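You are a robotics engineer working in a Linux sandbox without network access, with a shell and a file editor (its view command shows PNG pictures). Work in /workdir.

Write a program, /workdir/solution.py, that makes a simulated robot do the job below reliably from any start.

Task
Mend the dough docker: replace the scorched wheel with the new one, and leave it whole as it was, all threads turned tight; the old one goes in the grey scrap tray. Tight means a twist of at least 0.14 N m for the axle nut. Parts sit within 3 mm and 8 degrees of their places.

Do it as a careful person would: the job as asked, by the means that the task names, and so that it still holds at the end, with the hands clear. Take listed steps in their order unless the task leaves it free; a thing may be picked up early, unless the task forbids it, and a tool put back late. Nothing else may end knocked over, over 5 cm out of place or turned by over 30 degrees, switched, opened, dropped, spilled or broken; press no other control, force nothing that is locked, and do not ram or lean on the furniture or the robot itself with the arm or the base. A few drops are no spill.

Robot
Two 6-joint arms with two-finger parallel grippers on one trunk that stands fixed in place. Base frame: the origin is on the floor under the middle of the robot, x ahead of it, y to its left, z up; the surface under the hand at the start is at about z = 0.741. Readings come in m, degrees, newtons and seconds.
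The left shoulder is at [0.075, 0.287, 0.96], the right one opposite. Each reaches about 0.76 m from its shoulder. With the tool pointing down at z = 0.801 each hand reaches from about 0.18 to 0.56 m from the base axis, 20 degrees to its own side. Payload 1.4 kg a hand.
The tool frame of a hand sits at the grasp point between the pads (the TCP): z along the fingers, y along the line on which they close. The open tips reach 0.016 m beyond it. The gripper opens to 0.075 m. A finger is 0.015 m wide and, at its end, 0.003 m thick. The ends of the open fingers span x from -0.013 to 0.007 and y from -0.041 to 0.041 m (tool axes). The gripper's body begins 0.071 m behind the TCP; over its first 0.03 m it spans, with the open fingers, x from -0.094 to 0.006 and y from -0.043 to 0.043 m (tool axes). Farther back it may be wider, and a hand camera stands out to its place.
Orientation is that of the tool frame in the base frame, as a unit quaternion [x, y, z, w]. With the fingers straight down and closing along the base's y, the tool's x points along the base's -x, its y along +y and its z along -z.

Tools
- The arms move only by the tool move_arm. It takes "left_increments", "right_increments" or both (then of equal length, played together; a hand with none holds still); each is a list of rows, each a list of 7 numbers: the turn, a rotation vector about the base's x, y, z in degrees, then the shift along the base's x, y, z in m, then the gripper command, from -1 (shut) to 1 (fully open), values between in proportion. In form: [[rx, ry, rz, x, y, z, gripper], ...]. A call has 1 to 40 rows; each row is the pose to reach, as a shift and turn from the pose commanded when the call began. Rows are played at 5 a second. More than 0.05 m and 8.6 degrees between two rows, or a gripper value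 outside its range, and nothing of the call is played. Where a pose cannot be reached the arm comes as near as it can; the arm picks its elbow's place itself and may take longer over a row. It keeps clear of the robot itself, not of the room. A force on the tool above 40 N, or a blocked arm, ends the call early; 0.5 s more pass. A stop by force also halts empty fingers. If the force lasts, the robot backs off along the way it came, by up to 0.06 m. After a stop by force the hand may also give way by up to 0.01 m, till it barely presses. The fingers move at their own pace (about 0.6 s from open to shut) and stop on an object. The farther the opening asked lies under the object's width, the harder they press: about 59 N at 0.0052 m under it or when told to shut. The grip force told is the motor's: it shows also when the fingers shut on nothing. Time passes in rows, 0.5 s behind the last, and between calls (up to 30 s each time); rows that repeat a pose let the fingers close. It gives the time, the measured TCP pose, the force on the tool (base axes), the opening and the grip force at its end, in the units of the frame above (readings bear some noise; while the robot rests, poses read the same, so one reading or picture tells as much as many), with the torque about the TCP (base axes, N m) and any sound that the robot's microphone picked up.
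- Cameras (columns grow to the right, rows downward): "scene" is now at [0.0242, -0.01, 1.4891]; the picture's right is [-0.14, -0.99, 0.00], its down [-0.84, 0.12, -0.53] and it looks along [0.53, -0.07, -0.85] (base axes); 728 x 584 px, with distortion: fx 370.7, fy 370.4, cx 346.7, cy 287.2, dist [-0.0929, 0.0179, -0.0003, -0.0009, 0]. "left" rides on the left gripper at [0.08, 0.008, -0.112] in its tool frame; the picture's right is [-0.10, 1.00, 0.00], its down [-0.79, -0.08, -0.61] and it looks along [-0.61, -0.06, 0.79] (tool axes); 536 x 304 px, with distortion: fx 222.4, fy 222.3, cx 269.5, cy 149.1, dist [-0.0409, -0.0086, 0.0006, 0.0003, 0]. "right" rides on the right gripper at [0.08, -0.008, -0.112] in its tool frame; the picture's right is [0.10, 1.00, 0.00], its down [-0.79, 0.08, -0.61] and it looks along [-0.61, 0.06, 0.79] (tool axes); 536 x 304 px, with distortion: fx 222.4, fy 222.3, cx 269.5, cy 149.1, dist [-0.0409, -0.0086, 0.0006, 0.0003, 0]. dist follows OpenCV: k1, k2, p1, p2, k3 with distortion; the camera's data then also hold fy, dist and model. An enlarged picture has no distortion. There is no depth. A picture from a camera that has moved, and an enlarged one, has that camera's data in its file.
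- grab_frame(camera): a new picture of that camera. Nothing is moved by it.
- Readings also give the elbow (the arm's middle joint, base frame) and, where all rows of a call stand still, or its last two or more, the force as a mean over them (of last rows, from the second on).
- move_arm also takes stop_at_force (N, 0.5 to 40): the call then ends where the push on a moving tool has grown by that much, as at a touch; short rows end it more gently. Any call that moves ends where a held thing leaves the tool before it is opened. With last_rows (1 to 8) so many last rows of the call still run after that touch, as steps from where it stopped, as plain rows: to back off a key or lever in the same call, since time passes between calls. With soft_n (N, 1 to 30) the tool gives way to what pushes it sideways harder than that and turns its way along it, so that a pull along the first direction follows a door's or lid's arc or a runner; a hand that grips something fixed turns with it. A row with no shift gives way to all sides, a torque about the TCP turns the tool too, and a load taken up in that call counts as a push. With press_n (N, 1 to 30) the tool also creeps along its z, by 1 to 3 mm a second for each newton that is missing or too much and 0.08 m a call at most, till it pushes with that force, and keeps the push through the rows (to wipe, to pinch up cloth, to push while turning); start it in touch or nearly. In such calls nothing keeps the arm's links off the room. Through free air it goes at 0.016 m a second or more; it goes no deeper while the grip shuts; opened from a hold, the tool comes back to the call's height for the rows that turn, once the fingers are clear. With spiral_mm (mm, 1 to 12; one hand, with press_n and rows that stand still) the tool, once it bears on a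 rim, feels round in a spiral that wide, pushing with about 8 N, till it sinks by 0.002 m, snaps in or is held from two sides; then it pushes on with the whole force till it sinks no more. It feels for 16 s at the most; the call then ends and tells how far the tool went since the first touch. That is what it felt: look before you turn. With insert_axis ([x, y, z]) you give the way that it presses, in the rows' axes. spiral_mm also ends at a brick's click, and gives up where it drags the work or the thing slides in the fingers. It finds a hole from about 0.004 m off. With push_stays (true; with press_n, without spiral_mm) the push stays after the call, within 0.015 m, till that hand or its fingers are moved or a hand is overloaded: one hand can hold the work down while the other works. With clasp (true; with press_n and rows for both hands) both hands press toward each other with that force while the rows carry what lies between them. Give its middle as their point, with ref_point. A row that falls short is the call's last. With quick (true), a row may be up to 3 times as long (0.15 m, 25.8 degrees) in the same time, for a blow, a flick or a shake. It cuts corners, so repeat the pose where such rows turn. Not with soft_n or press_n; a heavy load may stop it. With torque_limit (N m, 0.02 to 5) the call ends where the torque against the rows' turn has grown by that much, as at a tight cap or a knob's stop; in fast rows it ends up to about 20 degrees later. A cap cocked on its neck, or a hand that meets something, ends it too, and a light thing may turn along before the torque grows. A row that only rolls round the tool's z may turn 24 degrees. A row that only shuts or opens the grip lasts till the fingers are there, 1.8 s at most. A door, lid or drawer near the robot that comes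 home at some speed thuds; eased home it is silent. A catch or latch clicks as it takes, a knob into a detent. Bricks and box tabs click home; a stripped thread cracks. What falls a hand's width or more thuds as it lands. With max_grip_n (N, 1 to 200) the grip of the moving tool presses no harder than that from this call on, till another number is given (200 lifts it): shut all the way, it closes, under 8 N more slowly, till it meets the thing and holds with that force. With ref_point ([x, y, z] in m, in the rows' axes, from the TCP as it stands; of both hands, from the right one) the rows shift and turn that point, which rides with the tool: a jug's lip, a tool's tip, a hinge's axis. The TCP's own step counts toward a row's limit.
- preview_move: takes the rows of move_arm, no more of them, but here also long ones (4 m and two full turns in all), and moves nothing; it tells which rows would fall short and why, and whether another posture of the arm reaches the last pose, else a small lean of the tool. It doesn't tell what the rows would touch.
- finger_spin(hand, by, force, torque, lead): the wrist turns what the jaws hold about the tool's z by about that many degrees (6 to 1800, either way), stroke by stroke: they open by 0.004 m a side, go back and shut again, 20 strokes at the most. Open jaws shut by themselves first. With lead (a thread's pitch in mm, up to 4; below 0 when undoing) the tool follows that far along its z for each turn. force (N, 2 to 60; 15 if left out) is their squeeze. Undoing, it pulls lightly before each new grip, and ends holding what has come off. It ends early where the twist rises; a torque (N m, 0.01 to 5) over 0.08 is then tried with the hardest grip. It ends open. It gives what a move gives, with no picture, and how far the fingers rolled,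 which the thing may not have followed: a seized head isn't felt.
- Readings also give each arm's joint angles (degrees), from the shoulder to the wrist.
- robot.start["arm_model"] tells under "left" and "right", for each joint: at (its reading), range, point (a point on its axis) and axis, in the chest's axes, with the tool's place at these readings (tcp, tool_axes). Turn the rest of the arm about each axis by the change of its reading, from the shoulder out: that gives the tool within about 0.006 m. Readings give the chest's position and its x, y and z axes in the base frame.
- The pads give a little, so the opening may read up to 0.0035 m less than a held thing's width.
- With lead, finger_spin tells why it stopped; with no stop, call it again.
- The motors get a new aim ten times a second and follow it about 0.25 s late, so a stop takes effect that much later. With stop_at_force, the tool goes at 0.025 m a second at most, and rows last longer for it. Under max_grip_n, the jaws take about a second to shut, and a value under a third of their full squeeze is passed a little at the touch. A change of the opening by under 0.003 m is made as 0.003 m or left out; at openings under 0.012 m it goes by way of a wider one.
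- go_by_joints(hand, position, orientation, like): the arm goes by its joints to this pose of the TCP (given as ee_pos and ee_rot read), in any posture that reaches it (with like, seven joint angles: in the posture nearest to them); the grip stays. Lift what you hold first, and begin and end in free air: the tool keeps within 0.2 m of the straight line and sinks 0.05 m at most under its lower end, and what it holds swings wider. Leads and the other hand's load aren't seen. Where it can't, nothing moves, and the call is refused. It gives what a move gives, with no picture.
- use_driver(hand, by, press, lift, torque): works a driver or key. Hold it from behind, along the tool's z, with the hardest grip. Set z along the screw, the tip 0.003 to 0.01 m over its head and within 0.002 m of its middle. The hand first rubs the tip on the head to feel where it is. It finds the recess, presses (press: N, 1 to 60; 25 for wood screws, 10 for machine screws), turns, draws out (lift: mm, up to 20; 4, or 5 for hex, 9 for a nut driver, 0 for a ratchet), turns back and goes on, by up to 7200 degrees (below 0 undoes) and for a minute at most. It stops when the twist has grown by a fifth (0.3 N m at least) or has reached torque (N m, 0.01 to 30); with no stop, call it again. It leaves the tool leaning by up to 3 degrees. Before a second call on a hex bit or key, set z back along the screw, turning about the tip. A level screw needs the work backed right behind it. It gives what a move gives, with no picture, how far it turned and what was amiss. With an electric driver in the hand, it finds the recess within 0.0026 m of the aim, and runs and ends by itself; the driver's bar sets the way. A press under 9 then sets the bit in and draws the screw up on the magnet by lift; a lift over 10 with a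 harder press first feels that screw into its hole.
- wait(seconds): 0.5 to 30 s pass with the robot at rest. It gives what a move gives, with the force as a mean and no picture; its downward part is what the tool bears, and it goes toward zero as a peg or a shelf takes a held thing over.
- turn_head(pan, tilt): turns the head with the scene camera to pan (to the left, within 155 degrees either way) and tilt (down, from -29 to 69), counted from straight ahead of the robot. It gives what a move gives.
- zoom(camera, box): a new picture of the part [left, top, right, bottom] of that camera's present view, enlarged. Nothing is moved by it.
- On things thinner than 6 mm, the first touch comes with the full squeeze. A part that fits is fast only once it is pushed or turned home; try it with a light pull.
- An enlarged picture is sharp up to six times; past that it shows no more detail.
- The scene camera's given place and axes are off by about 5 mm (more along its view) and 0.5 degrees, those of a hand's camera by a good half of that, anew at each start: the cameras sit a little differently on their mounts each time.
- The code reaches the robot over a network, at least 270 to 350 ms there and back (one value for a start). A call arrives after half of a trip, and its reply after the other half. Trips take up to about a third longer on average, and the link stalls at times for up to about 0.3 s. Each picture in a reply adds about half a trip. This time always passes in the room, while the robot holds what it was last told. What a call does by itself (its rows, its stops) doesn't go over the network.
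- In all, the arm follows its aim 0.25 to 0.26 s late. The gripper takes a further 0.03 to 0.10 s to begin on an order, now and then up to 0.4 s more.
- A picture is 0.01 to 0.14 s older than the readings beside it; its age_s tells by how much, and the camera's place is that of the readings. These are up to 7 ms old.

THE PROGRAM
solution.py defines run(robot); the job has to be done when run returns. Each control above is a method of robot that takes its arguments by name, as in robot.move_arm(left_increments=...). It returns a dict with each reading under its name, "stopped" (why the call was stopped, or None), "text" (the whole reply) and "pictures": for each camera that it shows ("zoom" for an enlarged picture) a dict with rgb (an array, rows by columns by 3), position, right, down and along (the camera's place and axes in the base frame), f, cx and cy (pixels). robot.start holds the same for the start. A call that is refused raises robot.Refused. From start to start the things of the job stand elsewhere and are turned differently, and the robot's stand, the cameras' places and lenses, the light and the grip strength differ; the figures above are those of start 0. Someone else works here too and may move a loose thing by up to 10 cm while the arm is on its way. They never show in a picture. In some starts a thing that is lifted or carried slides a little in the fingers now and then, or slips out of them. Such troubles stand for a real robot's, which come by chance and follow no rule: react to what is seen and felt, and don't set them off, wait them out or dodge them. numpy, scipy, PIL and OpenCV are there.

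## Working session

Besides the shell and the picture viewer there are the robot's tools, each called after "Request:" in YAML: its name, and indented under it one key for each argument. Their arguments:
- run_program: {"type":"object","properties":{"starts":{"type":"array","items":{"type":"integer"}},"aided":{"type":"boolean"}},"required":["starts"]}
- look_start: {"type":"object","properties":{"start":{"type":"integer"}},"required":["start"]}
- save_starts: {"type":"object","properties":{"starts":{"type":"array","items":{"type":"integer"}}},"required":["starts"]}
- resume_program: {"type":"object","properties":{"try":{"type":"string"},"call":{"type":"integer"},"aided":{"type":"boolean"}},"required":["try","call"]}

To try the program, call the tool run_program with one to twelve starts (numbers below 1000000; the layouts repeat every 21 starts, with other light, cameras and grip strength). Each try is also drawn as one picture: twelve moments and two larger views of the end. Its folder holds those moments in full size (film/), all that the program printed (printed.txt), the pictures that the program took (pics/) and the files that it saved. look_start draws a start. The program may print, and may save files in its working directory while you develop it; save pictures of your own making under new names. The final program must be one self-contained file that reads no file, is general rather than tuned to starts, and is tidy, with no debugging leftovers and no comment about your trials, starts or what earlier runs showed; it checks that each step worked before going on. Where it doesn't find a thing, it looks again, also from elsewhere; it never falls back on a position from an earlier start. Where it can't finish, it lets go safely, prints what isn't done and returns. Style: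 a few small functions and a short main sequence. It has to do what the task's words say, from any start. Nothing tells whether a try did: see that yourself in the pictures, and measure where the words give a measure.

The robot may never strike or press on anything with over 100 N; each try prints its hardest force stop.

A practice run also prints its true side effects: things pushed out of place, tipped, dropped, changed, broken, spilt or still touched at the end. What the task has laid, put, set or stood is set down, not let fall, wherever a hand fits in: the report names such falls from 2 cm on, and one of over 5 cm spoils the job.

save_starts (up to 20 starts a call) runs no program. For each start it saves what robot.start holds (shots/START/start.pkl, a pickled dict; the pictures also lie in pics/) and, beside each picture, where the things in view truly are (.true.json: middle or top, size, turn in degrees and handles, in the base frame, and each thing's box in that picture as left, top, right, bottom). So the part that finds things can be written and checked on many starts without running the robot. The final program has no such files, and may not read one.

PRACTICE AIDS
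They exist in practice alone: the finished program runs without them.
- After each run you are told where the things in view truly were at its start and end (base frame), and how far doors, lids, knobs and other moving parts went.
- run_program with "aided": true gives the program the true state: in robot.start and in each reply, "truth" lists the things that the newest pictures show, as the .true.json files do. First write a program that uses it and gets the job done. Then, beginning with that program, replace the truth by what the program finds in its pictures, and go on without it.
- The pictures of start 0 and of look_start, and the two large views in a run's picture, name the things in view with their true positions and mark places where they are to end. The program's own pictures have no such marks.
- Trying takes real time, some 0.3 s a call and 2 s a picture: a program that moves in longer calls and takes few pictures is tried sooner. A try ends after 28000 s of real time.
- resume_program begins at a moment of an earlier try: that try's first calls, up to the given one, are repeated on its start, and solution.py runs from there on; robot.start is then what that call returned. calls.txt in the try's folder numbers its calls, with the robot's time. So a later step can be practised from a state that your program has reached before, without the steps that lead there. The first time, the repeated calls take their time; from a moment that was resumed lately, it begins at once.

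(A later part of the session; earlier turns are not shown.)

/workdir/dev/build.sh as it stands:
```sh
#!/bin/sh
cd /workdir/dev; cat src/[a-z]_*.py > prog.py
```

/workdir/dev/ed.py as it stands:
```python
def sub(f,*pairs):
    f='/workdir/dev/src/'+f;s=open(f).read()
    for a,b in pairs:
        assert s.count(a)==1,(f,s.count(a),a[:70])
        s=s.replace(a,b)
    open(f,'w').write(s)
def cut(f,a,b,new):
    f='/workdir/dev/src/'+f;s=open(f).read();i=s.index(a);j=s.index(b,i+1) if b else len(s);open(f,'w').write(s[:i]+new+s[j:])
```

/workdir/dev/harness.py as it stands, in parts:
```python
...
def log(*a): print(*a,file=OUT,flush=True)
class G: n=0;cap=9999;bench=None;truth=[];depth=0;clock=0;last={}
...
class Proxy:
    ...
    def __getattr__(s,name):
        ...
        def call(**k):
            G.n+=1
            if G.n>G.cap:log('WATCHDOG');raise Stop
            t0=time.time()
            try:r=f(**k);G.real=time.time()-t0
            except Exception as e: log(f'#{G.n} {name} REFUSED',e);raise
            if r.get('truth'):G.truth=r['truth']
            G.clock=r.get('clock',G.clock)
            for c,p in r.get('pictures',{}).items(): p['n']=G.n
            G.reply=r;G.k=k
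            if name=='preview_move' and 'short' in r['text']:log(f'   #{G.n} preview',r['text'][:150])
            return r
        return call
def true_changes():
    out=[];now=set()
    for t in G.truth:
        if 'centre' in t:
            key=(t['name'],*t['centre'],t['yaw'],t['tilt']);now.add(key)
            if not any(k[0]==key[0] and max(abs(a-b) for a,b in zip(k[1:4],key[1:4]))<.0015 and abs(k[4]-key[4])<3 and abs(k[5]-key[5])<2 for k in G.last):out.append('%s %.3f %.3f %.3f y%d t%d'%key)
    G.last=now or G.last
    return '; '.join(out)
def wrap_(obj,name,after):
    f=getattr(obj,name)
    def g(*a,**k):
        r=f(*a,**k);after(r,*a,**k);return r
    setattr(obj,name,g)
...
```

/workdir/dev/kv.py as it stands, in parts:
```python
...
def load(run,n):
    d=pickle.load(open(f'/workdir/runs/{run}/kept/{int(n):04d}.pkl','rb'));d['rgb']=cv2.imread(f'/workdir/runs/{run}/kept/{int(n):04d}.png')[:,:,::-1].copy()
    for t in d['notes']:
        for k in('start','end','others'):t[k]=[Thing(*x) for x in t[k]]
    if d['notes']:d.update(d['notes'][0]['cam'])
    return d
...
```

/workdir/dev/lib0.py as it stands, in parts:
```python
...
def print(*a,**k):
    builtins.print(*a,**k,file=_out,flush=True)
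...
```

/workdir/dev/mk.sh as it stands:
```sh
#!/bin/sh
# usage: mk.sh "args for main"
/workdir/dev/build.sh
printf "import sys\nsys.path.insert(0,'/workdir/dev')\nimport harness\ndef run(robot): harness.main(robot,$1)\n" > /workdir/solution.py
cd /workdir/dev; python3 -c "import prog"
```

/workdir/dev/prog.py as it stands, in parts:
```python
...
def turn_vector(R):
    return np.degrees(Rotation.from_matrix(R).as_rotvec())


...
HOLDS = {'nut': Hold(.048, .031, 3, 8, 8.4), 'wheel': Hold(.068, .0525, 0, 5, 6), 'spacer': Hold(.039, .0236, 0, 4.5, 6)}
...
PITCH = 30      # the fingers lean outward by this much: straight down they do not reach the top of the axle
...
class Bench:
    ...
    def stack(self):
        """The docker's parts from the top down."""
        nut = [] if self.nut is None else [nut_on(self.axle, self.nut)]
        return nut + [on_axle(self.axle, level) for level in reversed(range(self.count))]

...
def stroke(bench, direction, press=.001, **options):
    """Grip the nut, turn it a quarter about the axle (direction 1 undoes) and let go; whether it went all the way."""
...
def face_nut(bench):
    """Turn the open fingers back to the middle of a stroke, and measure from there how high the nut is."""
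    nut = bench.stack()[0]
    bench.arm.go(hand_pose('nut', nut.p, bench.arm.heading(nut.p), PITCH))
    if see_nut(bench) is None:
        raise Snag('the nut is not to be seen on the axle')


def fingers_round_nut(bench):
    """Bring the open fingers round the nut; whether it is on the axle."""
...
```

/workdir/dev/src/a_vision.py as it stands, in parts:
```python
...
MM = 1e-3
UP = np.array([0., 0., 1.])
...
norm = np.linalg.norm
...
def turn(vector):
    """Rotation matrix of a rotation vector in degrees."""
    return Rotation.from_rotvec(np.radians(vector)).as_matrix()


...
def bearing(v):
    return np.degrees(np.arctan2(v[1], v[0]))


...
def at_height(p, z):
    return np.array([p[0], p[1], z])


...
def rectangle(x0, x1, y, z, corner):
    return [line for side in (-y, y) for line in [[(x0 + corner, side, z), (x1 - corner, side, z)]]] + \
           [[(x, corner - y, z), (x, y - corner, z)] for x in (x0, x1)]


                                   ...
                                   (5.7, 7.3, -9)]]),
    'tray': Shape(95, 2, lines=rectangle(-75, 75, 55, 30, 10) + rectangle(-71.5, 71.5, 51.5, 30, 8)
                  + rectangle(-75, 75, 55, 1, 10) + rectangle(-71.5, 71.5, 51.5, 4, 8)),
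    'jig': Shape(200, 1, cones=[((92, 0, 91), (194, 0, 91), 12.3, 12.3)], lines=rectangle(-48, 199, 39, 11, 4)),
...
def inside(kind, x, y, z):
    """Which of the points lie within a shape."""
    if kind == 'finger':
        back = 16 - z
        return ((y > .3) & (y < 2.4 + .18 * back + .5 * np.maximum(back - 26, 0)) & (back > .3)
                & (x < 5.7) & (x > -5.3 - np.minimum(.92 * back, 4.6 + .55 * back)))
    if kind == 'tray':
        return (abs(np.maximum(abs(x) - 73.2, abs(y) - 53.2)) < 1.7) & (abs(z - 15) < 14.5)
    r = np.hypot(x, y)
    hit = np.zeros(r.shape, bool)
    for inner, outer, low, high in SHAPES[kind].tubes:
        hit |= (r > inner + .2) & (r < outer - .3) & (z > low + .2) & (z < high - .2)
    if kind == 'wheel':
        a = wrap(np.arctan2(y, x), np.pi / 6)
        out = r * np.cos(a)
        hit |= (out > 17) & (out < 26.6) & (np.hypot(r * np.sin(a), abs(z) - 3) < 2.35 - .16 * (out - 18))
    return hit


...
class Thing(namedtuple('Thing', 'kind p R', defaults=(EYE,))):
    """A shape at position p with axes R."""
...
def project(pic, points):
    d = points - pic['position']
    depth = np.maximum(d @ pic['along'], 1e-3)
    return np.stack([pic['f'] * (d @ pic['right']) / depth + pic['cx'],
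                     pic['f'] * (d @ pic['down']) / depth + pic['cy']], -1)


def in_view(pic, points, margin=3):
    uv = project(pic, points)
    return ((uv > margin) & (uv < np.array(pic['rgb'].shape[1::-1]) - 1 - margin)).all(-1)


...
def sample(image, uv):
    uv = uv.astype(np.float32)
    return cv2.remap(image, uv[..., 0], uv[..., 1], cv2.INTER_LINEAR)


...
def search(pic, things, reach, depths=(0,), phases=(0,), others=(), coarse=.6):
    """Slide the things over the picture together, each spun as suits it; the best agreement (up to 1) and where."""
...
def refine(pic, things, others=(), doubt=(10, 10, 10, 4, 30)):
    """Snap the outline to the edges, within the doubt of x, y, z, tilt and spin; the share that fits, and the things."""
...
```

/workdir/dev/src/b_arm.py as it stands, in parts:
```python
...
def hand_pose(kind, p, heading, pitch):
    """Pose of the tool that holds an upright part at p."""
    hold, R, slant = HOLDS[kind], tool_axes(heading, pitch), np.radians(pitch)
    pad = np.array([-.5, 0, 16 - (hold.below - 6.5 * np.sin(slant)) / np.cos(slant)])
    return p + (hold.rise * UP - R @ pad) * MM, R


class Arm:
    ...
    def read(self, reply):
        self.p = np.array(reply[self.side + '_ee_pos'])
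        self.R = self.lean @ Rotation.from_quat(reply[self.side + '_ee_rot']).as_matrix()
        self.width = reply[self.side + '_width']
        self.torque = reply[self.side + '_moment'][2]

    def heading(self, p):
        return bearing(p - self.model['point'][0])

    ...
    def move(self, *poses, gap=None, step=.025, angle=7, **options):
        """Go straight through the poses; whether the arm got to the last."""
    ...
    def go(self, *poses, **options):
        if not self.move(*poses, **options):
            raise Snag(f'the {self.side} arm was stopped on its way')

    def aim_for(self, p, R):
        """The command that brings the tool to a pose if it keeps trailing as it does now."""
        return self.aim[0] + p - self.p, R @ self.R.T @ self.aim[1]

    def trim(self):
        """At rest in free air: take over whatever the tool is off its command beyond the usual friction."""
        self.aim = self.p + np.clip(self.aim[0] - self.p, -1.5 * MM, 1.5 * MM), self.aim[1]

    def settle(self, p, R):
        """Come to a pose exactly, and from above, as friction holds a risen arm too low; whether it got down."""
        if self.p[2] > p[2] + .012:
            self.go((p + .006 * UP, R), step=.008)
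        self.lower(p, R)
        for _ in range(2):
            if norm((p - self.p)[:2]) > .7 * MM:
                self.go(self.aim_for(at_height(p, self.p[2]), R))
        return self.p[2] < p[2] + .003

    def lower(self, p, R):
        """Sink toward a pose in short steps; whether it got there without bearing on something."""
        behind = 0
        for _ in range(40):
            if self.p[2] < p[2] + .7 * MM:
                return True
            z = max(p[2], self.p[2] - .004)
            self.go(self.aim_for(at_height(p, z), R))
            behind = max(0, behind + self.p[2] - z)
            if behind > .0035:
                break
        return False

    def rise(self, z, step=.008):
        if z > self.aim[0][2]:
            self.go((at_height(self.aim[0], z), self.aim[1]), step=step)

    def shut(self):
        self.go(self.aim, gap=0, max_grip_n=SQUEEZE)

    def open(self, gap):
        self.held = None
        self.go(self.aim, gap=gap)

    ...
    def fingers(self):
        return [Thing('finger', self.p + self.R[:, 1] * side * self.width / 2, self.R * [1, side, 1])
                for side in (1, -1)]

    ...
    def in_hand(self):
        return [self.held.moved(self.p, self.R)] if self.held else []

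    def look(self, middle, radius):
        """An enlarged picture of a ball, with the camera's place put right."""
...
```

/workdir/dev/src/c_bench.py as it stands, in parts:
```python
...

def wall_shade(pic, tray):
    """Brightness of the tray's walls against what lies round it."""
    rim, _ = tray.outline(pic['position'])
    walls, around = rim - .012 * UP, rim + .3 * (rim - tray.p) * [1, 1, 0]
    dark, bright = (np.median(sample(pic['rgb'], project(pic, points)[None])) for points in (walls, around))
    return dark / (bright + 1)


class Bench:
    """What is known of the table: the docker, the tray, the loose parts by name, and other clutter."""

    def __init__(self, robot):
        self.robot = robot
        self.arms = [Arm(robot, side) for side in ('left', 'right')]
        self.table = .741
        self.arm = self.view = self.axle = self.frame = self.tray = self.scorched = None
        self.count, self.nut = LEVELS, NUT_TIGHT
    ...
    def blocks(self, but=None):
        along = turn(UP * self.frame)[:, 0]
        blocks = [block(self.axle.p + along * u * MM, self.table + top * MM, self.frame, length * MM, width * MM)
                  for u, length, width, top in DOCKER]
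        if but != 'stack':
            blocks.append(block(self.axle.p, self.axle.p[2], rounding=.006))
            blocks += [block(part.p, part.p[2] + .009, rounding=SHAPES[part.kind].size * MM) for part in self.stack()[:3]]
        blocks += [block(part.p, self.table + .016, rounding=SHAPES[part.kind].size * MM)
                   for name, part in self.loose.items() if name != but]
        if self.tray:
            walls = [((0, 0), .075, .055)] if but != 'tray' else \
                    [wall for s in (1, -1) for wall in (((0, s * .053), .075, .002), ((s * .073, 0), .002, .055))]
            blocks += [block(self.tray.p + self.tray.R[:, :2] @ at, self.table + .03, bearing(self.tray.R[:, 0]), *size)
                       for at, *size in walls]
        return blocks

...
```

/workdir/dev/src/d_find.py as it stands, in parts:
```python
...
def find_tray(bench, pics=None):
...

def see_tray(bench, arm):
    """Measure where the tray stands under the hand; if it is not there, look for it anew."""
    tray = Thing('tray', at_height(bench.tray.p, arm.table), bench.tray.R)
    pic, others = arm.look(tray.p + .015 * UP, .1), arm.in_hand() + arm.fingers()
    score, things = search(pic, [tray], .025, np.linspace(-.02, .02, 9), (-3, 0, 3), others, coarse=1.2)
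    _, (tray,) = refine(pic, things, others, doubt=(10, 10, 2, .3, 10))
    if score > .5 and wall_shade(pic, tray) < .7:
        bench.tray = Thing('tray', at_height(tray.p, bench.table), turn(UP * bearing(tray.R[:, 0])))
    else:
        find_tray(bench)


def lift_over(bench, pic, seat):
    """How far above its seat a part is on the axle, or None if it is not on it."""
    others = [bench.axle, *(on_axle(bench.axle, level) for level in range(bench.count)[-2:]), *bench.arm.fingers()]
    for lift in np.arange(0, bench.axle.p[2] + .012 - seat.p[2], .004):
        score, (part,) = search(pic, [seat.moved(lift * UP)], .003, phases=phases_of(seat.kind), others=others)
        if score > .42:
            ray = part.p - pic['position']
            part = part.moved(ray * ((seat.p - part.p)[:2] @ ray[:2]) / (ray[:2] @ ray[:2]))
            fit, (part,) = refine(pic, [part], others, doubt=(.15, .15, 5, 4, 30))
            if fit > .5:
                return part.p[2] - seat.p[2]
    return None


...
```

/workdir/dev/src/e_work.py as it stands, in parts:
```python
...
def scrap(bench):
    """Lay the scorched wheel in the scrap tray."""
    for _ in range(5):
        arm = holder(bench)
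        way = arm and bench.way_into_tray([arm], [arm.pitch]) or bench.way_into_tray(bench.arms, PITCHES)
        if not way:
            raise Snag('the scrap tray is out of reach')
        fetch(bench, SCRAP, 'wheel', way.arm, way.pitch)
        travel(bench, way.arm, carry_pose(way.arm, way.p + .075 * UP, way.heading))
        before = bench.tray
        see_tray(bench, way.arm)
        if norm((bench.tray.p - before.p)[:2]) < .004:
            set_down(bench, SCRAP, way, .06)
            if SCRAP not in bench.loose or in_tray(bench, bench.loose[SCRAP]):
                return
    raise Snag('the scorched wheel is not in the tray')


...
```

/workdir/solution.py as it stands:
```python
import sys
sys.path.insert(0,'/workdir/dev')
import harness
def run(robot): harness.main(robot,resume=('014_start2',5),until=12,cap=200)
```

```bash
cd /workdir/dev && python3 - <<'E'
from ed import *
sub('a_vision.py',('''lines=rectangle(-75, 75, 55, 30, 10) + rectangle(-71.5, 71.5, 51.5, 30, 8)
                  + rectangle(-75, 75, 55, 1, 10) + rectangle(-71.5, 71.5, 51.5, 4, 8)),''','''lines=[line for inset, z in ((1.5, 29), (3.5, 29), (5.5, 1), (7.5, 4))
                                for line in rectangle(inset - 75, 75 - inset, 55 - inset, z, 12)]),'''),
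('abs(y) - 53.2)) < 1.7)','abs(y) - 53.2) + .15 * (30 - z)) < 1.2)'))
cut('c_bench.py','def wall_shade','class Bench','''def wall_shade(pic, tray):
    """Brightness of the tray's walls against its floor."""
    t = np.linspace(-.9, .9, 15)[:, None]
    square = np.vstack([np.hstack(pair) for side in (1, -1) for pair in ((t, 0 * t + side), (0 * t + side, t))])
    rings = [tray.p + np.c_[square * size, [z] * len(square)] * MM @ tray.R.T for size, z in (((70, 50), 16), ((55, 35), 4))]
    walls, floor = (sample(pic['rgb'], project(pic, ring)[None])[0, in_view(pic, ring)] for ring in rings)
    return np.median(walls) / (np.median(floor) + 1) if len(walls) and len(floor) else 1


''')
sub('c_bench.py',('(((0, s * .053), .075, .002), ((s * .073, 0), .002, .055))','(((0, s * .052), .075, .003), ((s * .072, 0), .003, .055))'))
cut('b_arm.py','    def settle(','    def rise','''    def settle(self, p, R):
        """Come to a pose exactly, and from above, as friction holds a risen arm too low; whether it got down."""
        if self.p[2] > p[2] + .012:
            self.go((p + .006 * UP, R), step=.008)
        self.lower(p, R)
        for _ in range(2):
            if norm((p - self.p)[:2]) > MM:
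                self.go(self.aim_for(at_height(p, self.p[2]), R))
        return self.p[2] < p[2] + .003

    def lower(self, p, R):
        """Sink toward a pose in short steps; whether it got there without bearing on something."""
        for _ in range(40):
            z = self.p[2]
            if z < p[2] + MM:
                return True
            self.go(self.aim_for(at_height(p, z - np.clip(z - p[2], .002, .004)), R))
            if z - self.p[2] < MM and self.p[2] - self.aim[0][2] > .006:
                break
        return False

''')
cut('d_find.py','def see_tray','def lift_over','''def see_tray(bench, arm):
    """Measure where the tray stands under the hand, or else look for it anew; whether it is where it was thought."""
    before = Thing('tray', at_height(bench.tray.p, arm.table), bench.tray.R)
    pic, others = arm.look(before.p + .015 * UP, .1), arm.in_hand() + arm.fingers()
    score, things = search(pic, [before], .035, np.linspace(-.02, .02, 9), (-3, 0, 3), others, coarse=1.2)
    _, (tray,) = refine(pic, things, others, doubt=(10, 10, 2, .3, 10))
    if score < .65 or wall_shade(pic, tray) > .7:
        find_tray(bench)
        return False
    bench.tray = Thing('tray', at_height(tray.p, bench.table), turn(UP * bearing(tray.R[:, 0])))
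    return norm((tray.p - before.p)[:2]) < .004


''')
sub('e_work.py',('''        before = bench.tray
        see_tray(bench, way.arm)
        if norm((bench.tray.p - before.p)[:2]) < .004:
''','''        if see_tray(bench, way.arm):
'''))
E
./build.sh; python3 - <<'E'
import sys;sys.path.insert(0,'/workdir/dev')
from kv import *
import glob,json
print([round(float(wall_shade(p,p['notes'][0]['end'][0])),2) for f in sorted(glob.glob('/workdir/runs/01[246]*/fits/*_tray.jpg')) for p in [load(f.split('/')[3],f.split('/')[-1][:4])]])
for n in range(20):
    T={t['name']:t for c in('scene','left','right') for t in json.load(open(f'/workdir/shots/{n}/pics/000_{c}.true.json'))['things']}
    g=lambda k:(T[k].get('centre') or T[k]['top'])[:2] if k in T else None
    print(n,'axle',g('axle nut'),T.get('docker frame',T.get('scorched wheel',{})).get('yaw'),'new',g('new wheel'),'tray',g('grey scrap tray'),T.get('grey scrap tray',{}).get('yaw'),'leaf',g('docker leaflet'))
E
./mk.sh "resume=('014_start2',5),until=12,cap=200"
```

```text
[0.3, 0.32, 0.43, 0.35, 0.35, 0.18, 0.35]
0 axle [0.496, 0.028] -92.0 new [0.469, 0.225] tray [0.378, -0.296] -96.0 leaf None
1 axle [0.504, 0.026] -103.0 new [0.402, 0.107] tray [0.538, -0.324] -119.0 leaf None
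2 axle [0.505, 0.076] -100.0 new [0.452, 0.359] tray [0.477, -0.29] -82.0 leaf None
3 axle [0.503, 0.106] -82.0 new [0.36, 0.224] tray [0.432, -0.24] -55.0 leaf None
4 axle [0.476, 0.077] -90.0 new [0.445, 0.319] tray [0.407, -0.231] -62.0 leaf [0.691, 0.116]
5 axle [0.535, 0.144] -97.0 new [0.621, 0.134] tray [0.453, -0.179] -122.0 leaf None
6 axle [0.495, 0.125] -92.0 new [0.394, 0.229] tray [0.504, -0.209] -96.0 leaf None
7 axle [0.456, 0.136] -79.0 new [0.557, 0.09] tray [0.627, -0.084] -106.0 leaf None
8 axle [0.442, 0.272] -82.0 new [0.342, 0.093] tray [0.561, -0.059] -92.0 leaf None
9 axle [0.493, 0.117] -84.0 new [0.476, 0.375] tray [0.486, -0.209] -109.0 leaf None
10 axle [0.468, 0.119] -86.0 new [0.586, 0.137] tray [0.62, -0.191] -72.0 leaf None
11 axle [0.537, 0.246] -86.0 new [0.386, 0.367] tray [0.463, -0.106] -94.0 leaf None
12 axle [0.529, 0.075] -96.0 new [0.458, 0.195] tray [0.462, -0.234] -111.0 leaf None
13 axle [0.497, 0.092] -90.0 new [0.425, 0.167] tray [0.52, -0.258] -54.0 leaf None
14 axle [0.526, 0.089] -99.0 new [0.446, 0.072] tray [0.36, -0.224] -87.0 leaf None
15 axle [0.434, 0.311] -77.0 new [0.453, 0.432] tray [0.478, -0.001] -73.0 leaf None
16 axle [0.51, 0.171] -93.0 new [0.554, 0.3] tray [0.429, -0.122] -89.0 leaf None
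17 axle [0.539, 0.232] -78.0 new [0.438, 0.44] tray [0.708, 0.074] -81.0 leaf None
18 axle [0.518, 0.175] -82.0 new [0.576, 0.282] tray [0.488, -0.166] -89.0 leaf None
19 axle [0.442, 0.251] -82.0 new [0.263, 0.268] tray [0.561, -0.075] -79.0 leaf None
```

Request:
resume_program:
  try: "014_start2"
  call: 200
  aided: true

```text
start 2: the program ran to its end; ended at 807 s after 314 calls; force stops 0; side effects: none; picture: runs/017_start2/film.png
truly, at the start (base frame, m): spiked wheel middle [0.505, 0.076, 0.771], turned -100.0 degrees; spacer middle [0.505, 0.076, 0.783], turned -100.0 degrees; spiked wheel middle [0.505, 0.076, 0.795], turned -100.0 degrees; spacer middle [0.505, 0.076, 0.807], turned -100.0 degrees; spiked wheel middle [0.505, 0.076, 0.818], turned -100.0 degrees; spacer middle [0.505, 0.076, 0.83], turned -100.0 degrees; new wheel middle [0.452, 0.359, 0.751], turned -28.0 degrees; spacer middle [0.505, 0.076, 0.854], turned -100.0 degrees; spiked wheel middle [0.505, 0.076, 0.866], turned -100.0 degrees; spacer middle [0.505, 0.076, 0.878], turned -100.0 degrees; spiked wheel middle [0.505, 0.076, 0.89], turned -100.0 degrees; axle nut middle [0.505, 0.076, 0.91], turned -144.0 degrees; scorched wheel middle [0.505, 0.076, 0.842], turned -100.0 degrees; grey scrap tray top [0.477, -0.29, 0.749], turned -82.0 degrees; scrap tray middle [0.477, -0.29, 0.76], turned -82.0 degrees; docker frame middle [0.489, -0.013, 0.835], turned -100.0 degrees
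truly, at the end (base frame, m): spiked wheel middle [0.505, 0.077, 0.771], turned -100.0 degrees; spacer middle [0.505, 0.077, 0.783], turned -100.0 degrees; spiked wheel middle [0.505, 0.077, 0.795], turned -100.0 degrees; spacer middle [0.505, 0.077, 0.807], turned -100.0 degrees; spiked wheel middle [0.505, 0.077, 0.818], turned -100.0 degrees; spacer middle [0.505, 0.077, 0.83], turned -108.0 degrees; new wheel middle [0.505, 0.077, 0.842], turned -58.0 degrees; spacer middle [0.505, 0.077, 0.854], turned -96.0 degrees; spiked wheel middle [0.505, 0.077, 0.866], turned -101.0 degrees; spacer middle [0.505, 0.077, 0.878], turned -103.0 degrees; spiked wheel middle [0.505, 0.077, 0.89], turned -103.0 degrees; axle nut middle [0.52, 0.184, 0.754], turned 40.0 degrees; scorched wheel middle [0.474, -0.297, 0.755], turned 146.0 degrees; grey scrap tray top [0.479, -0.294, 0.749], turned -82.0 degrees; docker frame middle [0.489, -0.013, 0.835], turned -100.0 degrees; docker leaflet middle [0.73, 0.032, 0.878], turned -113.0 degrees
Trying again: the wheel caught on the axle.
```

```bash
cd /workdir/runs; grep "^==" 017_start2/out.txt; sed -n '/^== 7/,/^== 8/p' 017_start2/out.txt | cut -c1-160 | tail -22; grep -B22 -A22 PRINT 017_start2/out.txt | cut -c1-160
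```

```text
== 5 take_off (7, 'spacer 4') call 200 t0 real 0s cpu 0s
== 6 take_off (6, 'scorched wheel') call 225 t417 real 62s cpu 2s
== 7 scrap () call 236 t439 real 95s cpu 3s
== 8 put_on (6, 'new wheel') call 283 t511 real 163s cpu 7s
== 9 put_on (7, 'spacer 4') call 338 t583 real 294s cpu 12s
== 10 put_on (8, 'wheel 5') call 380 t637 real 410s cpu 13s
== 11 put_on (9, 'spacer 5') call 436 t707 real 555s cpu 17s
== 12 put_on (10, 'wheel 6') call 476 t757 real 704s cpu 20s
== 13 put_nut_on () call 514 t806 real 844s cpu 23s
== end call 514 t806 real 844s cpu 23s
   #266 r rise t489/3 p [368.1 -85.2 959.7] lag [ 0.5 -1.2  4.5] [-0.2 -0.8 -0.1] h85 F [-0.3  0.1 -2.0] Mz 0.01 w 52.9  
   #267 r travel t493/3 p [ 483.9 -290.6  965.3] lag [ 0.8 -1.6 -1.1] [-0.4  0.2 -0.2] h1 F [-4.5  0.1 -1.9] Mz 0.07 w 52.9  
   #268 r travel t495/2 p [ 484.5 -290.3  850.9] lag [ 0.2 -1.9 -1.8] [-0.4  0.1 -0.2] h1 F [0.0 0.2 0.8] Mz 0.03 w 52.9  
  *269 see_tray tray score 0.90 fit 0.45 p [ 472.9 -294.4  743.3] tilt [-0.1  0.2] yaw 101
   way way_into_tray wheel ('right', '[ 472.9 -294.4  761.7]', 'swing 0', 15, '[22.8  inf]')
   #271 r travel t498/1 p [ 468.9 -293.0  846.1] lag [ 1.0 -1.4  3.6] [-0.4 -0.6 -0.4] h1 F [ 4.9  0.8 -0.6] Mz -0.05 w 52.9  
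  *272 see_tray tray score 0.95 fit 0.41 p [ 476.6 -293.0  740.3] tilt [-0.1  0.0] yaw 103
  *273 see_held wheel score 0.50 fit 0.58 p [ 472.8 -292.6  832.9] tilt [ 1.2 -0.1] yaw -60
   #274 r settle t502/3 p [ 469.2 -293.8  779.7] lag [-0.6 -0.6 -1.4] [-0.1  0.1 -0.2] h1 F [-0.4 -0.6  0.5] Mz 0.00 w 52.9  
   #275 r lower t503/1 p [ 468.7 -293.9  775.9] lag [-0.6 -1.1 -1.6] [-0.3  0.3 -0.1] h1 F [ 0.1 -0.5  0.4] Mz 0.02 w 52.9  
   #276 r lower t504/1 p [ 466.8 -294.0  771.2] lag [ 1.2 -1.4 -0.6] [-0.2 -0.1 -0.1] h1 F [-0.9 -0.4  0.8] Mz 0.05 w 52.9  
   #277 r settle t505/1 p [ 468.4 -295.0  771.6] lag [ 1.5 -0.8 -1.0] [-0.2 -0.1 -0.1] h1 F [-0.1  0.7 -0.4] Mz 0.00 w 52.9  
   #278 r lower t506/1 p [ 468.5 -294.8  767.1] lag [ 1.6 -0.4 -0.5] [-0.1 -0.2 -0.1] h1 F [-1.4  0.4  0.5] Mz 0.02 w 52.9  
   #279 r lower t507/1 p [ 470.2 -294.4  765.3] lag [ 0.0 -0.4 -2.7] [-0.0 -0.0 -0.0] h1 F [-0.2 -0.2  2.2] Mz 0.00 w 52.9  
   #280 r lower t508/1 p [ 470.2 -294.2  765.1] lag [-1.5 -0.6 -6.5] [ 0.0  0.2 -0.1] h1 F [-0.2  0.8  5.2] Mz -0.01 w 52.9  
   #281 r open t509/1 p [ 471.6 -294.2  765.2] lag [-2.9 -0.6 -6.6] [ 0.0  0.7 -0.1] h1 F [-0.6  0.1  2.6] Mz -0.01 w 60.1  
      TRUE scorched wheel 0.474 -0.297 0.755 y146 t0; scrap tray 0.479 -0.294 0.760 y-82 t0; bran tin 0.766 -0.500 0.836 y-100 t0
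   #282 r rise t511/1 p [ 467.2 -294.5  801.6] lag [ 1.5 -0.3  4.7] [ 0.0 -0.3 -0.1] h1 F [-0.3 -0.1 -1.0] Mz 0.00 w 60.1  
  *283 see_loose wheel score 0.48 fit 0.56 p [ 474.4 -297.7  752.4] tilt [2.4 1.6] yaw -60
      looks scorched wheel True face [82.0 47.0 30.0] rel -0.37 -0.79 -1.12
      lean [ 2.7 -1.2 -0.0] p [ 476.5 -296.4  752.6]
== 8 put_on (6, 'new wheel') call 283 t511 real 163s cpu 7s
   #390 l shut t653/1 p [377.1   6.5 770.8] lag [-1.3  1.8 -0.8] [0.3 0.1 0.1] h-43 F [ 0.5 -0.9 -0.1] Mz 0.00 w 52.3  
   #391 l rise t655/2 p [374.4   8.4 792.3] lag [ 1.4 -0.1  6.6] [-0.2 -0.3  0.2] h-43 F [ 0.6 -0.7 -1.9] Mz -0.04 w 52.3  
   #392 l rise t658/3 p [376.2   7.5 958.6] lag [-0.4  0.8  7.0] [-0.1 -0.5  0.2] h-43 F [-0.1  0.6 -2.0] Mz -0.01 w 52.3  
   #393 l travel t660/2 p [498.1  72.2 963.6] lag [-0.6  2.2  2.0] [0.2 0.2 0.5] h-28 F [-2.9  1.4 -1.3] Mz 0.01 w 52.3  
   #394 l travel t661/1 p [497.8  72.5 952.6] lag [-0.3  1.9 -1.0] [ 0.1 -0.0  0.3] h-28 F [ 3.2 -1.2  0.7] Mz 0.01 w 52.3  
  *395 see_held wheel score 0.62 fit 0.76 p [503.5  69.0 939.6] tilt [0.2 0.0] yaw 19
  *396 see_axle spacer score 0.58 fit 0.65 p [506.1  72.8 862.4] tilt [-0.4 -0.2] yaw 102
      lean [2.3 1.1 0.0] p [505.4  72.5 862.4]
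   #397 l settle t664/2 p [498.9  75.9 948.2] lag [0.5 1.5 3.4] [ 0.1 -0.6  0.2] h-27 F [ 0.8 -0.8 -2.3] Mz 0.01 w 52.3  
  *398 see_held wheel score 0.61 fit 0.75 p [504.8  72.5 934.6] tilt [0.5 0.0] yaw 20
  *399 see_axle spacer score 0.57 fit 0.63 p [505.7  72.8 862.3] tilt [0.0 0.2] yaw 129
      lean [2.4 1.1 0.0] p [505.7  73.0 862.3]
   #400 l lower t667/2 p [499.1  75.8 942.9] lag [1.1 2.2 4.7] [-0.1 -0.9  0.2] h-27 F [ 2.0 -3.0  1.1] Mz 0.04 w 52.3  
   #401 l lower t668/1 p [498.9  76.2 937.9] lag [1.6 2.6 5.7] [-0.2 -1.2  0.4] h-28 F [ 2.8 -1.2  0.1] Mz -0.01 w 52.3  
   #402 l lower t669/2 p [499.4  77.0 934.1] lag [1.7 2.1 5.5] [-0.3 -1.1  0.2] h-27 F [-2.3  1.3 -1.0] Mz -0.07 w 52.3  
   #403 l lower t670/4 p [500.0  76.9 931.3] lag [1.2 1.8 4.3] [-0.2 -0.8  0.1] h-27 F [-0.1 -0.3 -0.9] Mz 0.04 w 52.3  
   #404 l lower t671/1 p [500.0  77.0 928.5] lag [0.6 1.3 3.1] [-0.1 -0.5  0.2] h-27 F [-0.3 -0.1 -0.4] Mz 0.04 w 52.3  
   #405 l lower t672/1 p [500.7  77.8 928.4] lag [-0.6  0.1 -0.8] [ 0.1 -0.1  0.0] h-27 F [ 2.9 -1.6  0.0] Mz -0.07 w 52.3  
   #406 l lower t673/1 p [499.1  76.3 923.4] lag [-0.3  0.3  0.2] [ 0.1 -0.1  0.0] h-27 F [0.1 0.5 0.0] Mz -0.03 w 52.3  
   #407 l lower t674/3 p [500.2  75.4 923.0] lag [-1.0  1.5 -3.4] [0.4 0.1 0.1] h-27 F [ 0.5 -0.5  1.1] Mz 0.01 w 52.3  
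   #408 l lower t675/7 p [502.0  75.0 922.2] lag [-3.5  3.0 -6.6] [0.9 0.8 0.2] h-27 F [-0.9 -0.3  2.6] Mz 0.03 w 52.3  
   #409 l rise t677/9 p [498.9  76.6 960.5] lag [-0.4  1.4  5.0] [ 0.2 -0.6  0.2] h-27 F [-1.8  0.8 -1.6] Mz 0.01 w 52.3  
PRINT Trying again: the wheel caught on the axle.
   #410 l travel t678/1 p [499.1  75.1 952.2] lag [0.3 1.4 1.4] [-0.2 -0.4  0.1] h-27 F [ 2.5 -1.5  0.9] Mz -0.01 w 52.3  
  *411 see_held wheel score 0.64 fit 0.76 p [505.8  73.1 939.3] tilt [ 0.5 -0.2] yaw 20
  *412 see_axle spacer score 0.59 fit 0.67 p [505.0  71.4 862.3] tilt [-0.2 -0.2] yaw 135
      lean [2.2 1.3 0.0] p [504.6  71.0 862.3]
   #413 l lower t681/2 p [498.4  75.2 943.7] lag [ 0.1 -0.3  5.9] [-0.1 -1.0  0.2] h-27 F [ 0.9 -0.9  0.2] Mz -0.04 w 52.3  
   #414 l settle t682/1 p [498.3  73.9 944.2] lag [ 0.1 -0.0  5.4] [-0.3 -0.9  0.0] h-27 F [ 1.9 -0.7  0.2] Mz -0.01 w 52.3  
   #415 l lower t683/1 p [498.6  73.9 942.2] lag [-0.2  0.3  3.4] [-0.3 -0.9 -0.1] h-27 F [ 1.7 -0.7  0.6] Mz 0.00 w 52.3  
   #416 l lower t684/1 p [498.7  74.6 938.3] lag [-0.7 -0.2  3.3] [-0.2 -0.7 -0.1] h-27 F [-0.5 -0.1 -0.6] Mz 0.02 w 52.3  
   #417 l lower t686/1 p [498.0  73.9 934.7] lag [-0.4  0.1  2.9] [-0.3 -0.5 -0.1] h-27 F [ 0.9 -0.4  0.8] Mz -0.02 w 52.3  
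   #418 l lower t687/1 p [497.8  73.9 931.3] lag [0.1 0.4 2.3] [-0.3 -0.3 -0.0] h-27 F [-0.8  0.0  1.5] Mz -0.04 w 52.3  
   #419 l lower t688/1 p [498.5  74.2 930.7] lag [-0.1  0.4 -1.1] [-0.1 -0.0 -0.1] h-27 F [-0.5  0.7 -0.3] Mz 0.00 w 52.3  
   #420 l lower t689/1 p [498.9  73.6 925.6] lag [-0.8  0.9 -0.0] [ 0.1 -0.0  0.0] h-27 F [-3.6  1.4 -1.4] Mz -0.02 w 52.3  
   #421 l lower t690/2 p [498.5  74.2 922.5] lag [-1.0  0.9 -0.9] [-0.0  0.0  0.1] h-27 F [0.0 0.2 1.7] Mz -0.03 w 52.3  
   #422 l lower t691/3 p [498.7  74.7 918.8] lag [-1.4  0.4 -1.2] [ 0.1 -0.1  0.0] h-27 F [-0.7  0.2  0.1] Mz -0.01 w 52.3  
   #423 l lower t692/7 p [498.7  74.6 912.9] lag [-1.8 -0.0  0.7] [0.1 0.1 0.0] h-27 F [ 3.5 -2.4  0.4] Mz -0.04 w 52.3  
   #424 l lower t693/7 p [498.3  74.0 909.9] lag [-1.8  0.1 -0.3] [ 0.1  0.3 -0.0] h-27 F [0.8 0.4 0.1] Mz -0.01 w 52.3  
   #425 l lower t694/6 p [498.5  74.2 908.0] lag [-2.1  0.1 -2.4] [ 0.2  0.4 -0.0] h-27 F [ 1.0 -0.9  1.0] Mz 0.00 w 52.3  
   #426 l lower t695/6 p [498.2  74.0 904.5] lag [-2.0  0.3 -2.9] [ 0.2  0.7 -0.1] h-27 F [1.0 0.7 1.2] Mz -0.01 w 52.3  
   #427 l lower t696/8 p [498.0  73.7 898.9] lag [-1.7  0.8 -1.3] [-0.0  0.3 -0.0] h-27 F [ 0.1 -0.1 -1.0] Mz -0.03 w 52.3  
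   #428 l lower t697/8 p [498.2  74.4 894.2] lag [-1.6  0.6 -0.6] [-0.1  0.1 -0.1] h-27 F [ 0.9 -0.3 -0.8] Mz 0.00 w 52.3  
   #429 l lower t698/6 p [498.2  74.1 891.9] lag [-1.5  0.6 -2.3] [-0.1 -0.1 -0.1] h-27 F [ 0.3 -1.0 -0.4] Mz -0.03 w 52.3  
   #430 l lower t699/3 p [498.7  74.1 887.3] lag [-2.0  0.7 -1.7] [-0.1  0.1 -0.2] h-27 F [ 1.6 -1.3  0.7] Mz 0.01 w 52.3  
```

```bash
cd /workdir/dev && python3 - <<'E'
s=open('harness.py').read()
s=s.replace("            if r.get('truth'):G.truth=r['truth']\n","""            if r.get('truth'):
                G.truth=r['truth'];c=true_changes(False)
                if c:log('      SIDE',c)
""")
i=s.index('def true_changes');j=s.index('def wrap_')
s=s[:i]+'''def true_changes(parts=True):
    out=[];last=G.last.setdefault(parts,[])
    for t in G.truth:
        if 'centre' in t and any(w in t['name'] for w in('wheel','spacer','nut'))==parts:
            key=(t['name'],*t['centre'],t['yaw'],t['tilt']);multi=key[0] in('spacer','spiked wheel')
            if not any(k[0]==key[0] and max(abs(a-b) for a,b in zip(k[1:4],key[1:4]))<.0015 and (abs(k[4]-key[4])<2 or multi) and abs(k[5]-key[5])<2 for k in last):
                if any(k[0]==key[0] for k in last) and G.n>30:out.append('%s %.3f %.3f %.3f y%d t%d'%key)
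                last[:]=[k for k in last if multi or k[0]!=key[0]]+[key]
    return '; '.join(out)
'''+s[j:]
open('harness.py','w').write(s)
E
cat > exp1.py <<'E'
from harness import *
def ramp(bench,steps=28,d=3):
    arm,nut=bench.arm,bench.stack()[0];h=arm.heading(nut.p)+45
    arm.go(hand_pose('nut',nut.p,h,PITCH),gap=HOLDS['nut'].gap);arm.trim();arm.shut()
    for i in range(steps):
        h-=d;arm.move(hand_pose('nut',nut.p,h,PITCH));log('RAMP',i,'Mz',arm.torque,'M',G.reply['left_moment'],'lag',turn_vector(arm.aim[1]@arm.R.T),true_changes())
    arm.open(HOLDS['nut'].gap)
def go(bench):
    G.cap=9999
    fingers_round_nut(bench)
    for i in range(12):
        if not stroke(bench,-1,torque_limit=.12):break
    face_nut(bench)
    ramp(bench);face_nut(bench)
    ramp(bench);face_nut(bench)
E
./mk.sh "until=0,after=__import__('exp1').go"
```

```text
(no output)
```

Request:
run_program:
  starts: [4,0]
  aided: true

```text
start 4: the program ran to its end; ended at 167 s after 105 calls; force stops 0; side effects: none; picture: runs/018_start4/film.png
truly, at the start (base frame, m): spiked wheel middle [0.476, 0.077, 0.762], turned -90.0 degrees; spiked wheel middle [0.476, 0.077, 0.786], turned -90.0 degrees; spiked wheel middle [0.476, 0.077, 0.809], turned -90.0 degrees; new wheel middle [0.445, 0.319, 0.742], turned 83.0 degrees; spiked wheel middle [0.476, 0.077, 0.857], turned -90.0 degrees; spiked wheel middle [0.476, 0.077, 0.881], turned -90.0 degrees; axle nut middle [0.476, 0.077, 0.9], turned 145.0 degrees; scorched wheel middle [0.476, 0.077, 0.833], turned -90.0 degrees; grey scrap tray top [0.407, -0.231, 0.74], turned -62.0 degrees; docker frame middle [0.476, -0.014, 0.826], turned -90.0 degrees; scrap tray middle [0.407, -0.231, 0.751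], turned -62.0 degrees; docker leaflet middle [0.691, 0.116, 0.869], turned -70.0 degrees
truly, at the end (base frame, m): spiked wheel middle [0.476, 0.077, 0.762], turned -90.0 degrees; spiked wheel middle [0.476, 0.077, 0.786], turned -90.0 degrees; spiked wheel middle [0.476, 0.077, 0.809], turned -90.0 degrees; new wheel middle [0.445, 0.319, 0.742], turned 83.0 degrees; spiked wheel middle [0.476, 0.077, 0.857], turned -90.0 degrees; spacer middle [0.476, 0.077, 0.869], turned -90.0 degrees; spiked wheel middle [0.476, 0.077, 0.881], turned -90.0 degrees; axle nut middle [0.476, 0.077, 0.899], turned -90.0 degrees; scorched wheel middle [0.476, 0.077, 0.833], turned -90.0 degrees; grey scrap tray top [0.407, -0.231, 0.74], turned -62.0 degrees; docker frame middle [0.476, -0.014, 0.826], turned -90.0 degrees; docker leaflet middle [0.691, 0.116, 0.869], turned -70.0 degrees; scrap tray middle [0.407, -0.231, 0.751], turned -62.0 degrees

start 0: the program ran to its end; ended at 181 s after 107 calls; force stops 0; side effects: none; picture: runs/018_start0/film.png
truly, at the start (base frame, m): spiked wheel middle [0.496, 0.028, 0.767], turned -92.0 degrees; spiked wheel middle [0.496, 0.028, 0.791], turned -92.0 degrees; spiked wheel middle [0.496, 0.028, 0.814], turned -92.0 degrees; new wheel middle [0.469, 0.225, 0.747], turned 34.0 degrees; spiked wheel middle [0.496, 0.028, 0.862], turned -92.0 degrees; spiked wheel middle [0.496, 0.028, 0.886], turned -92.0 degrees; axle nut middle [0.496, 0.028, 0.905], turned -106.0 degrees; scorched wheel middle [0.496, 0.028, 0.838], turned -92.0 degrees; grey scrap tray top [0.378, -0.296, 0.745], turned -96.0 degrees; docker frame middle [0.493, -0.063, 0.831], turned -92.0 degrees; scrap tray middle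 [0.378, -0.296, 0.756], turned -96.0 degrees
truly, at the end (base frame, m): spiked wheel middle [0.496, 0.028, 0.767], turned -92.0 degrees; spacer middle [0.496, 0.028, 0.779], turned -92.0 degrees; spiked wheel middle [0.496, 0.028, 0.791], turned -92.0 degrees; spiked wheel middle [0.496, 0.028, 0.814], turned -92.0 degrees; new wheel middle [0.469, 0.225, 0.747], turned 34.0 degrees; spiked wheel middle [0.496, 0.028, 0.862], turned -92.0 degrees; spacer middle [0.496, 0.028, 0.874], turned -92.0 degrees; spiked wheel middle [0.496, 0.028, 0.886], turned -88.0 degrees; axle nut middle [0.496, 0.028, 0.904], turned -92.0 degrees; scorched wheel middle [0.496, 0.028, 0.838], turned -92.0 degrees; grey scrap tray top [0.378, -0.296, 0.745], turned -96.0 degrees; docker frame middle [0.493, -0.062, 0.831], turned -92.0 degrees; docker leaflet middle [0.699, 0.052, 0.874], turned -95.0 degrees; scrap tray middle [0.378, -0.296, 0.756], turned -96.0 degrees
```

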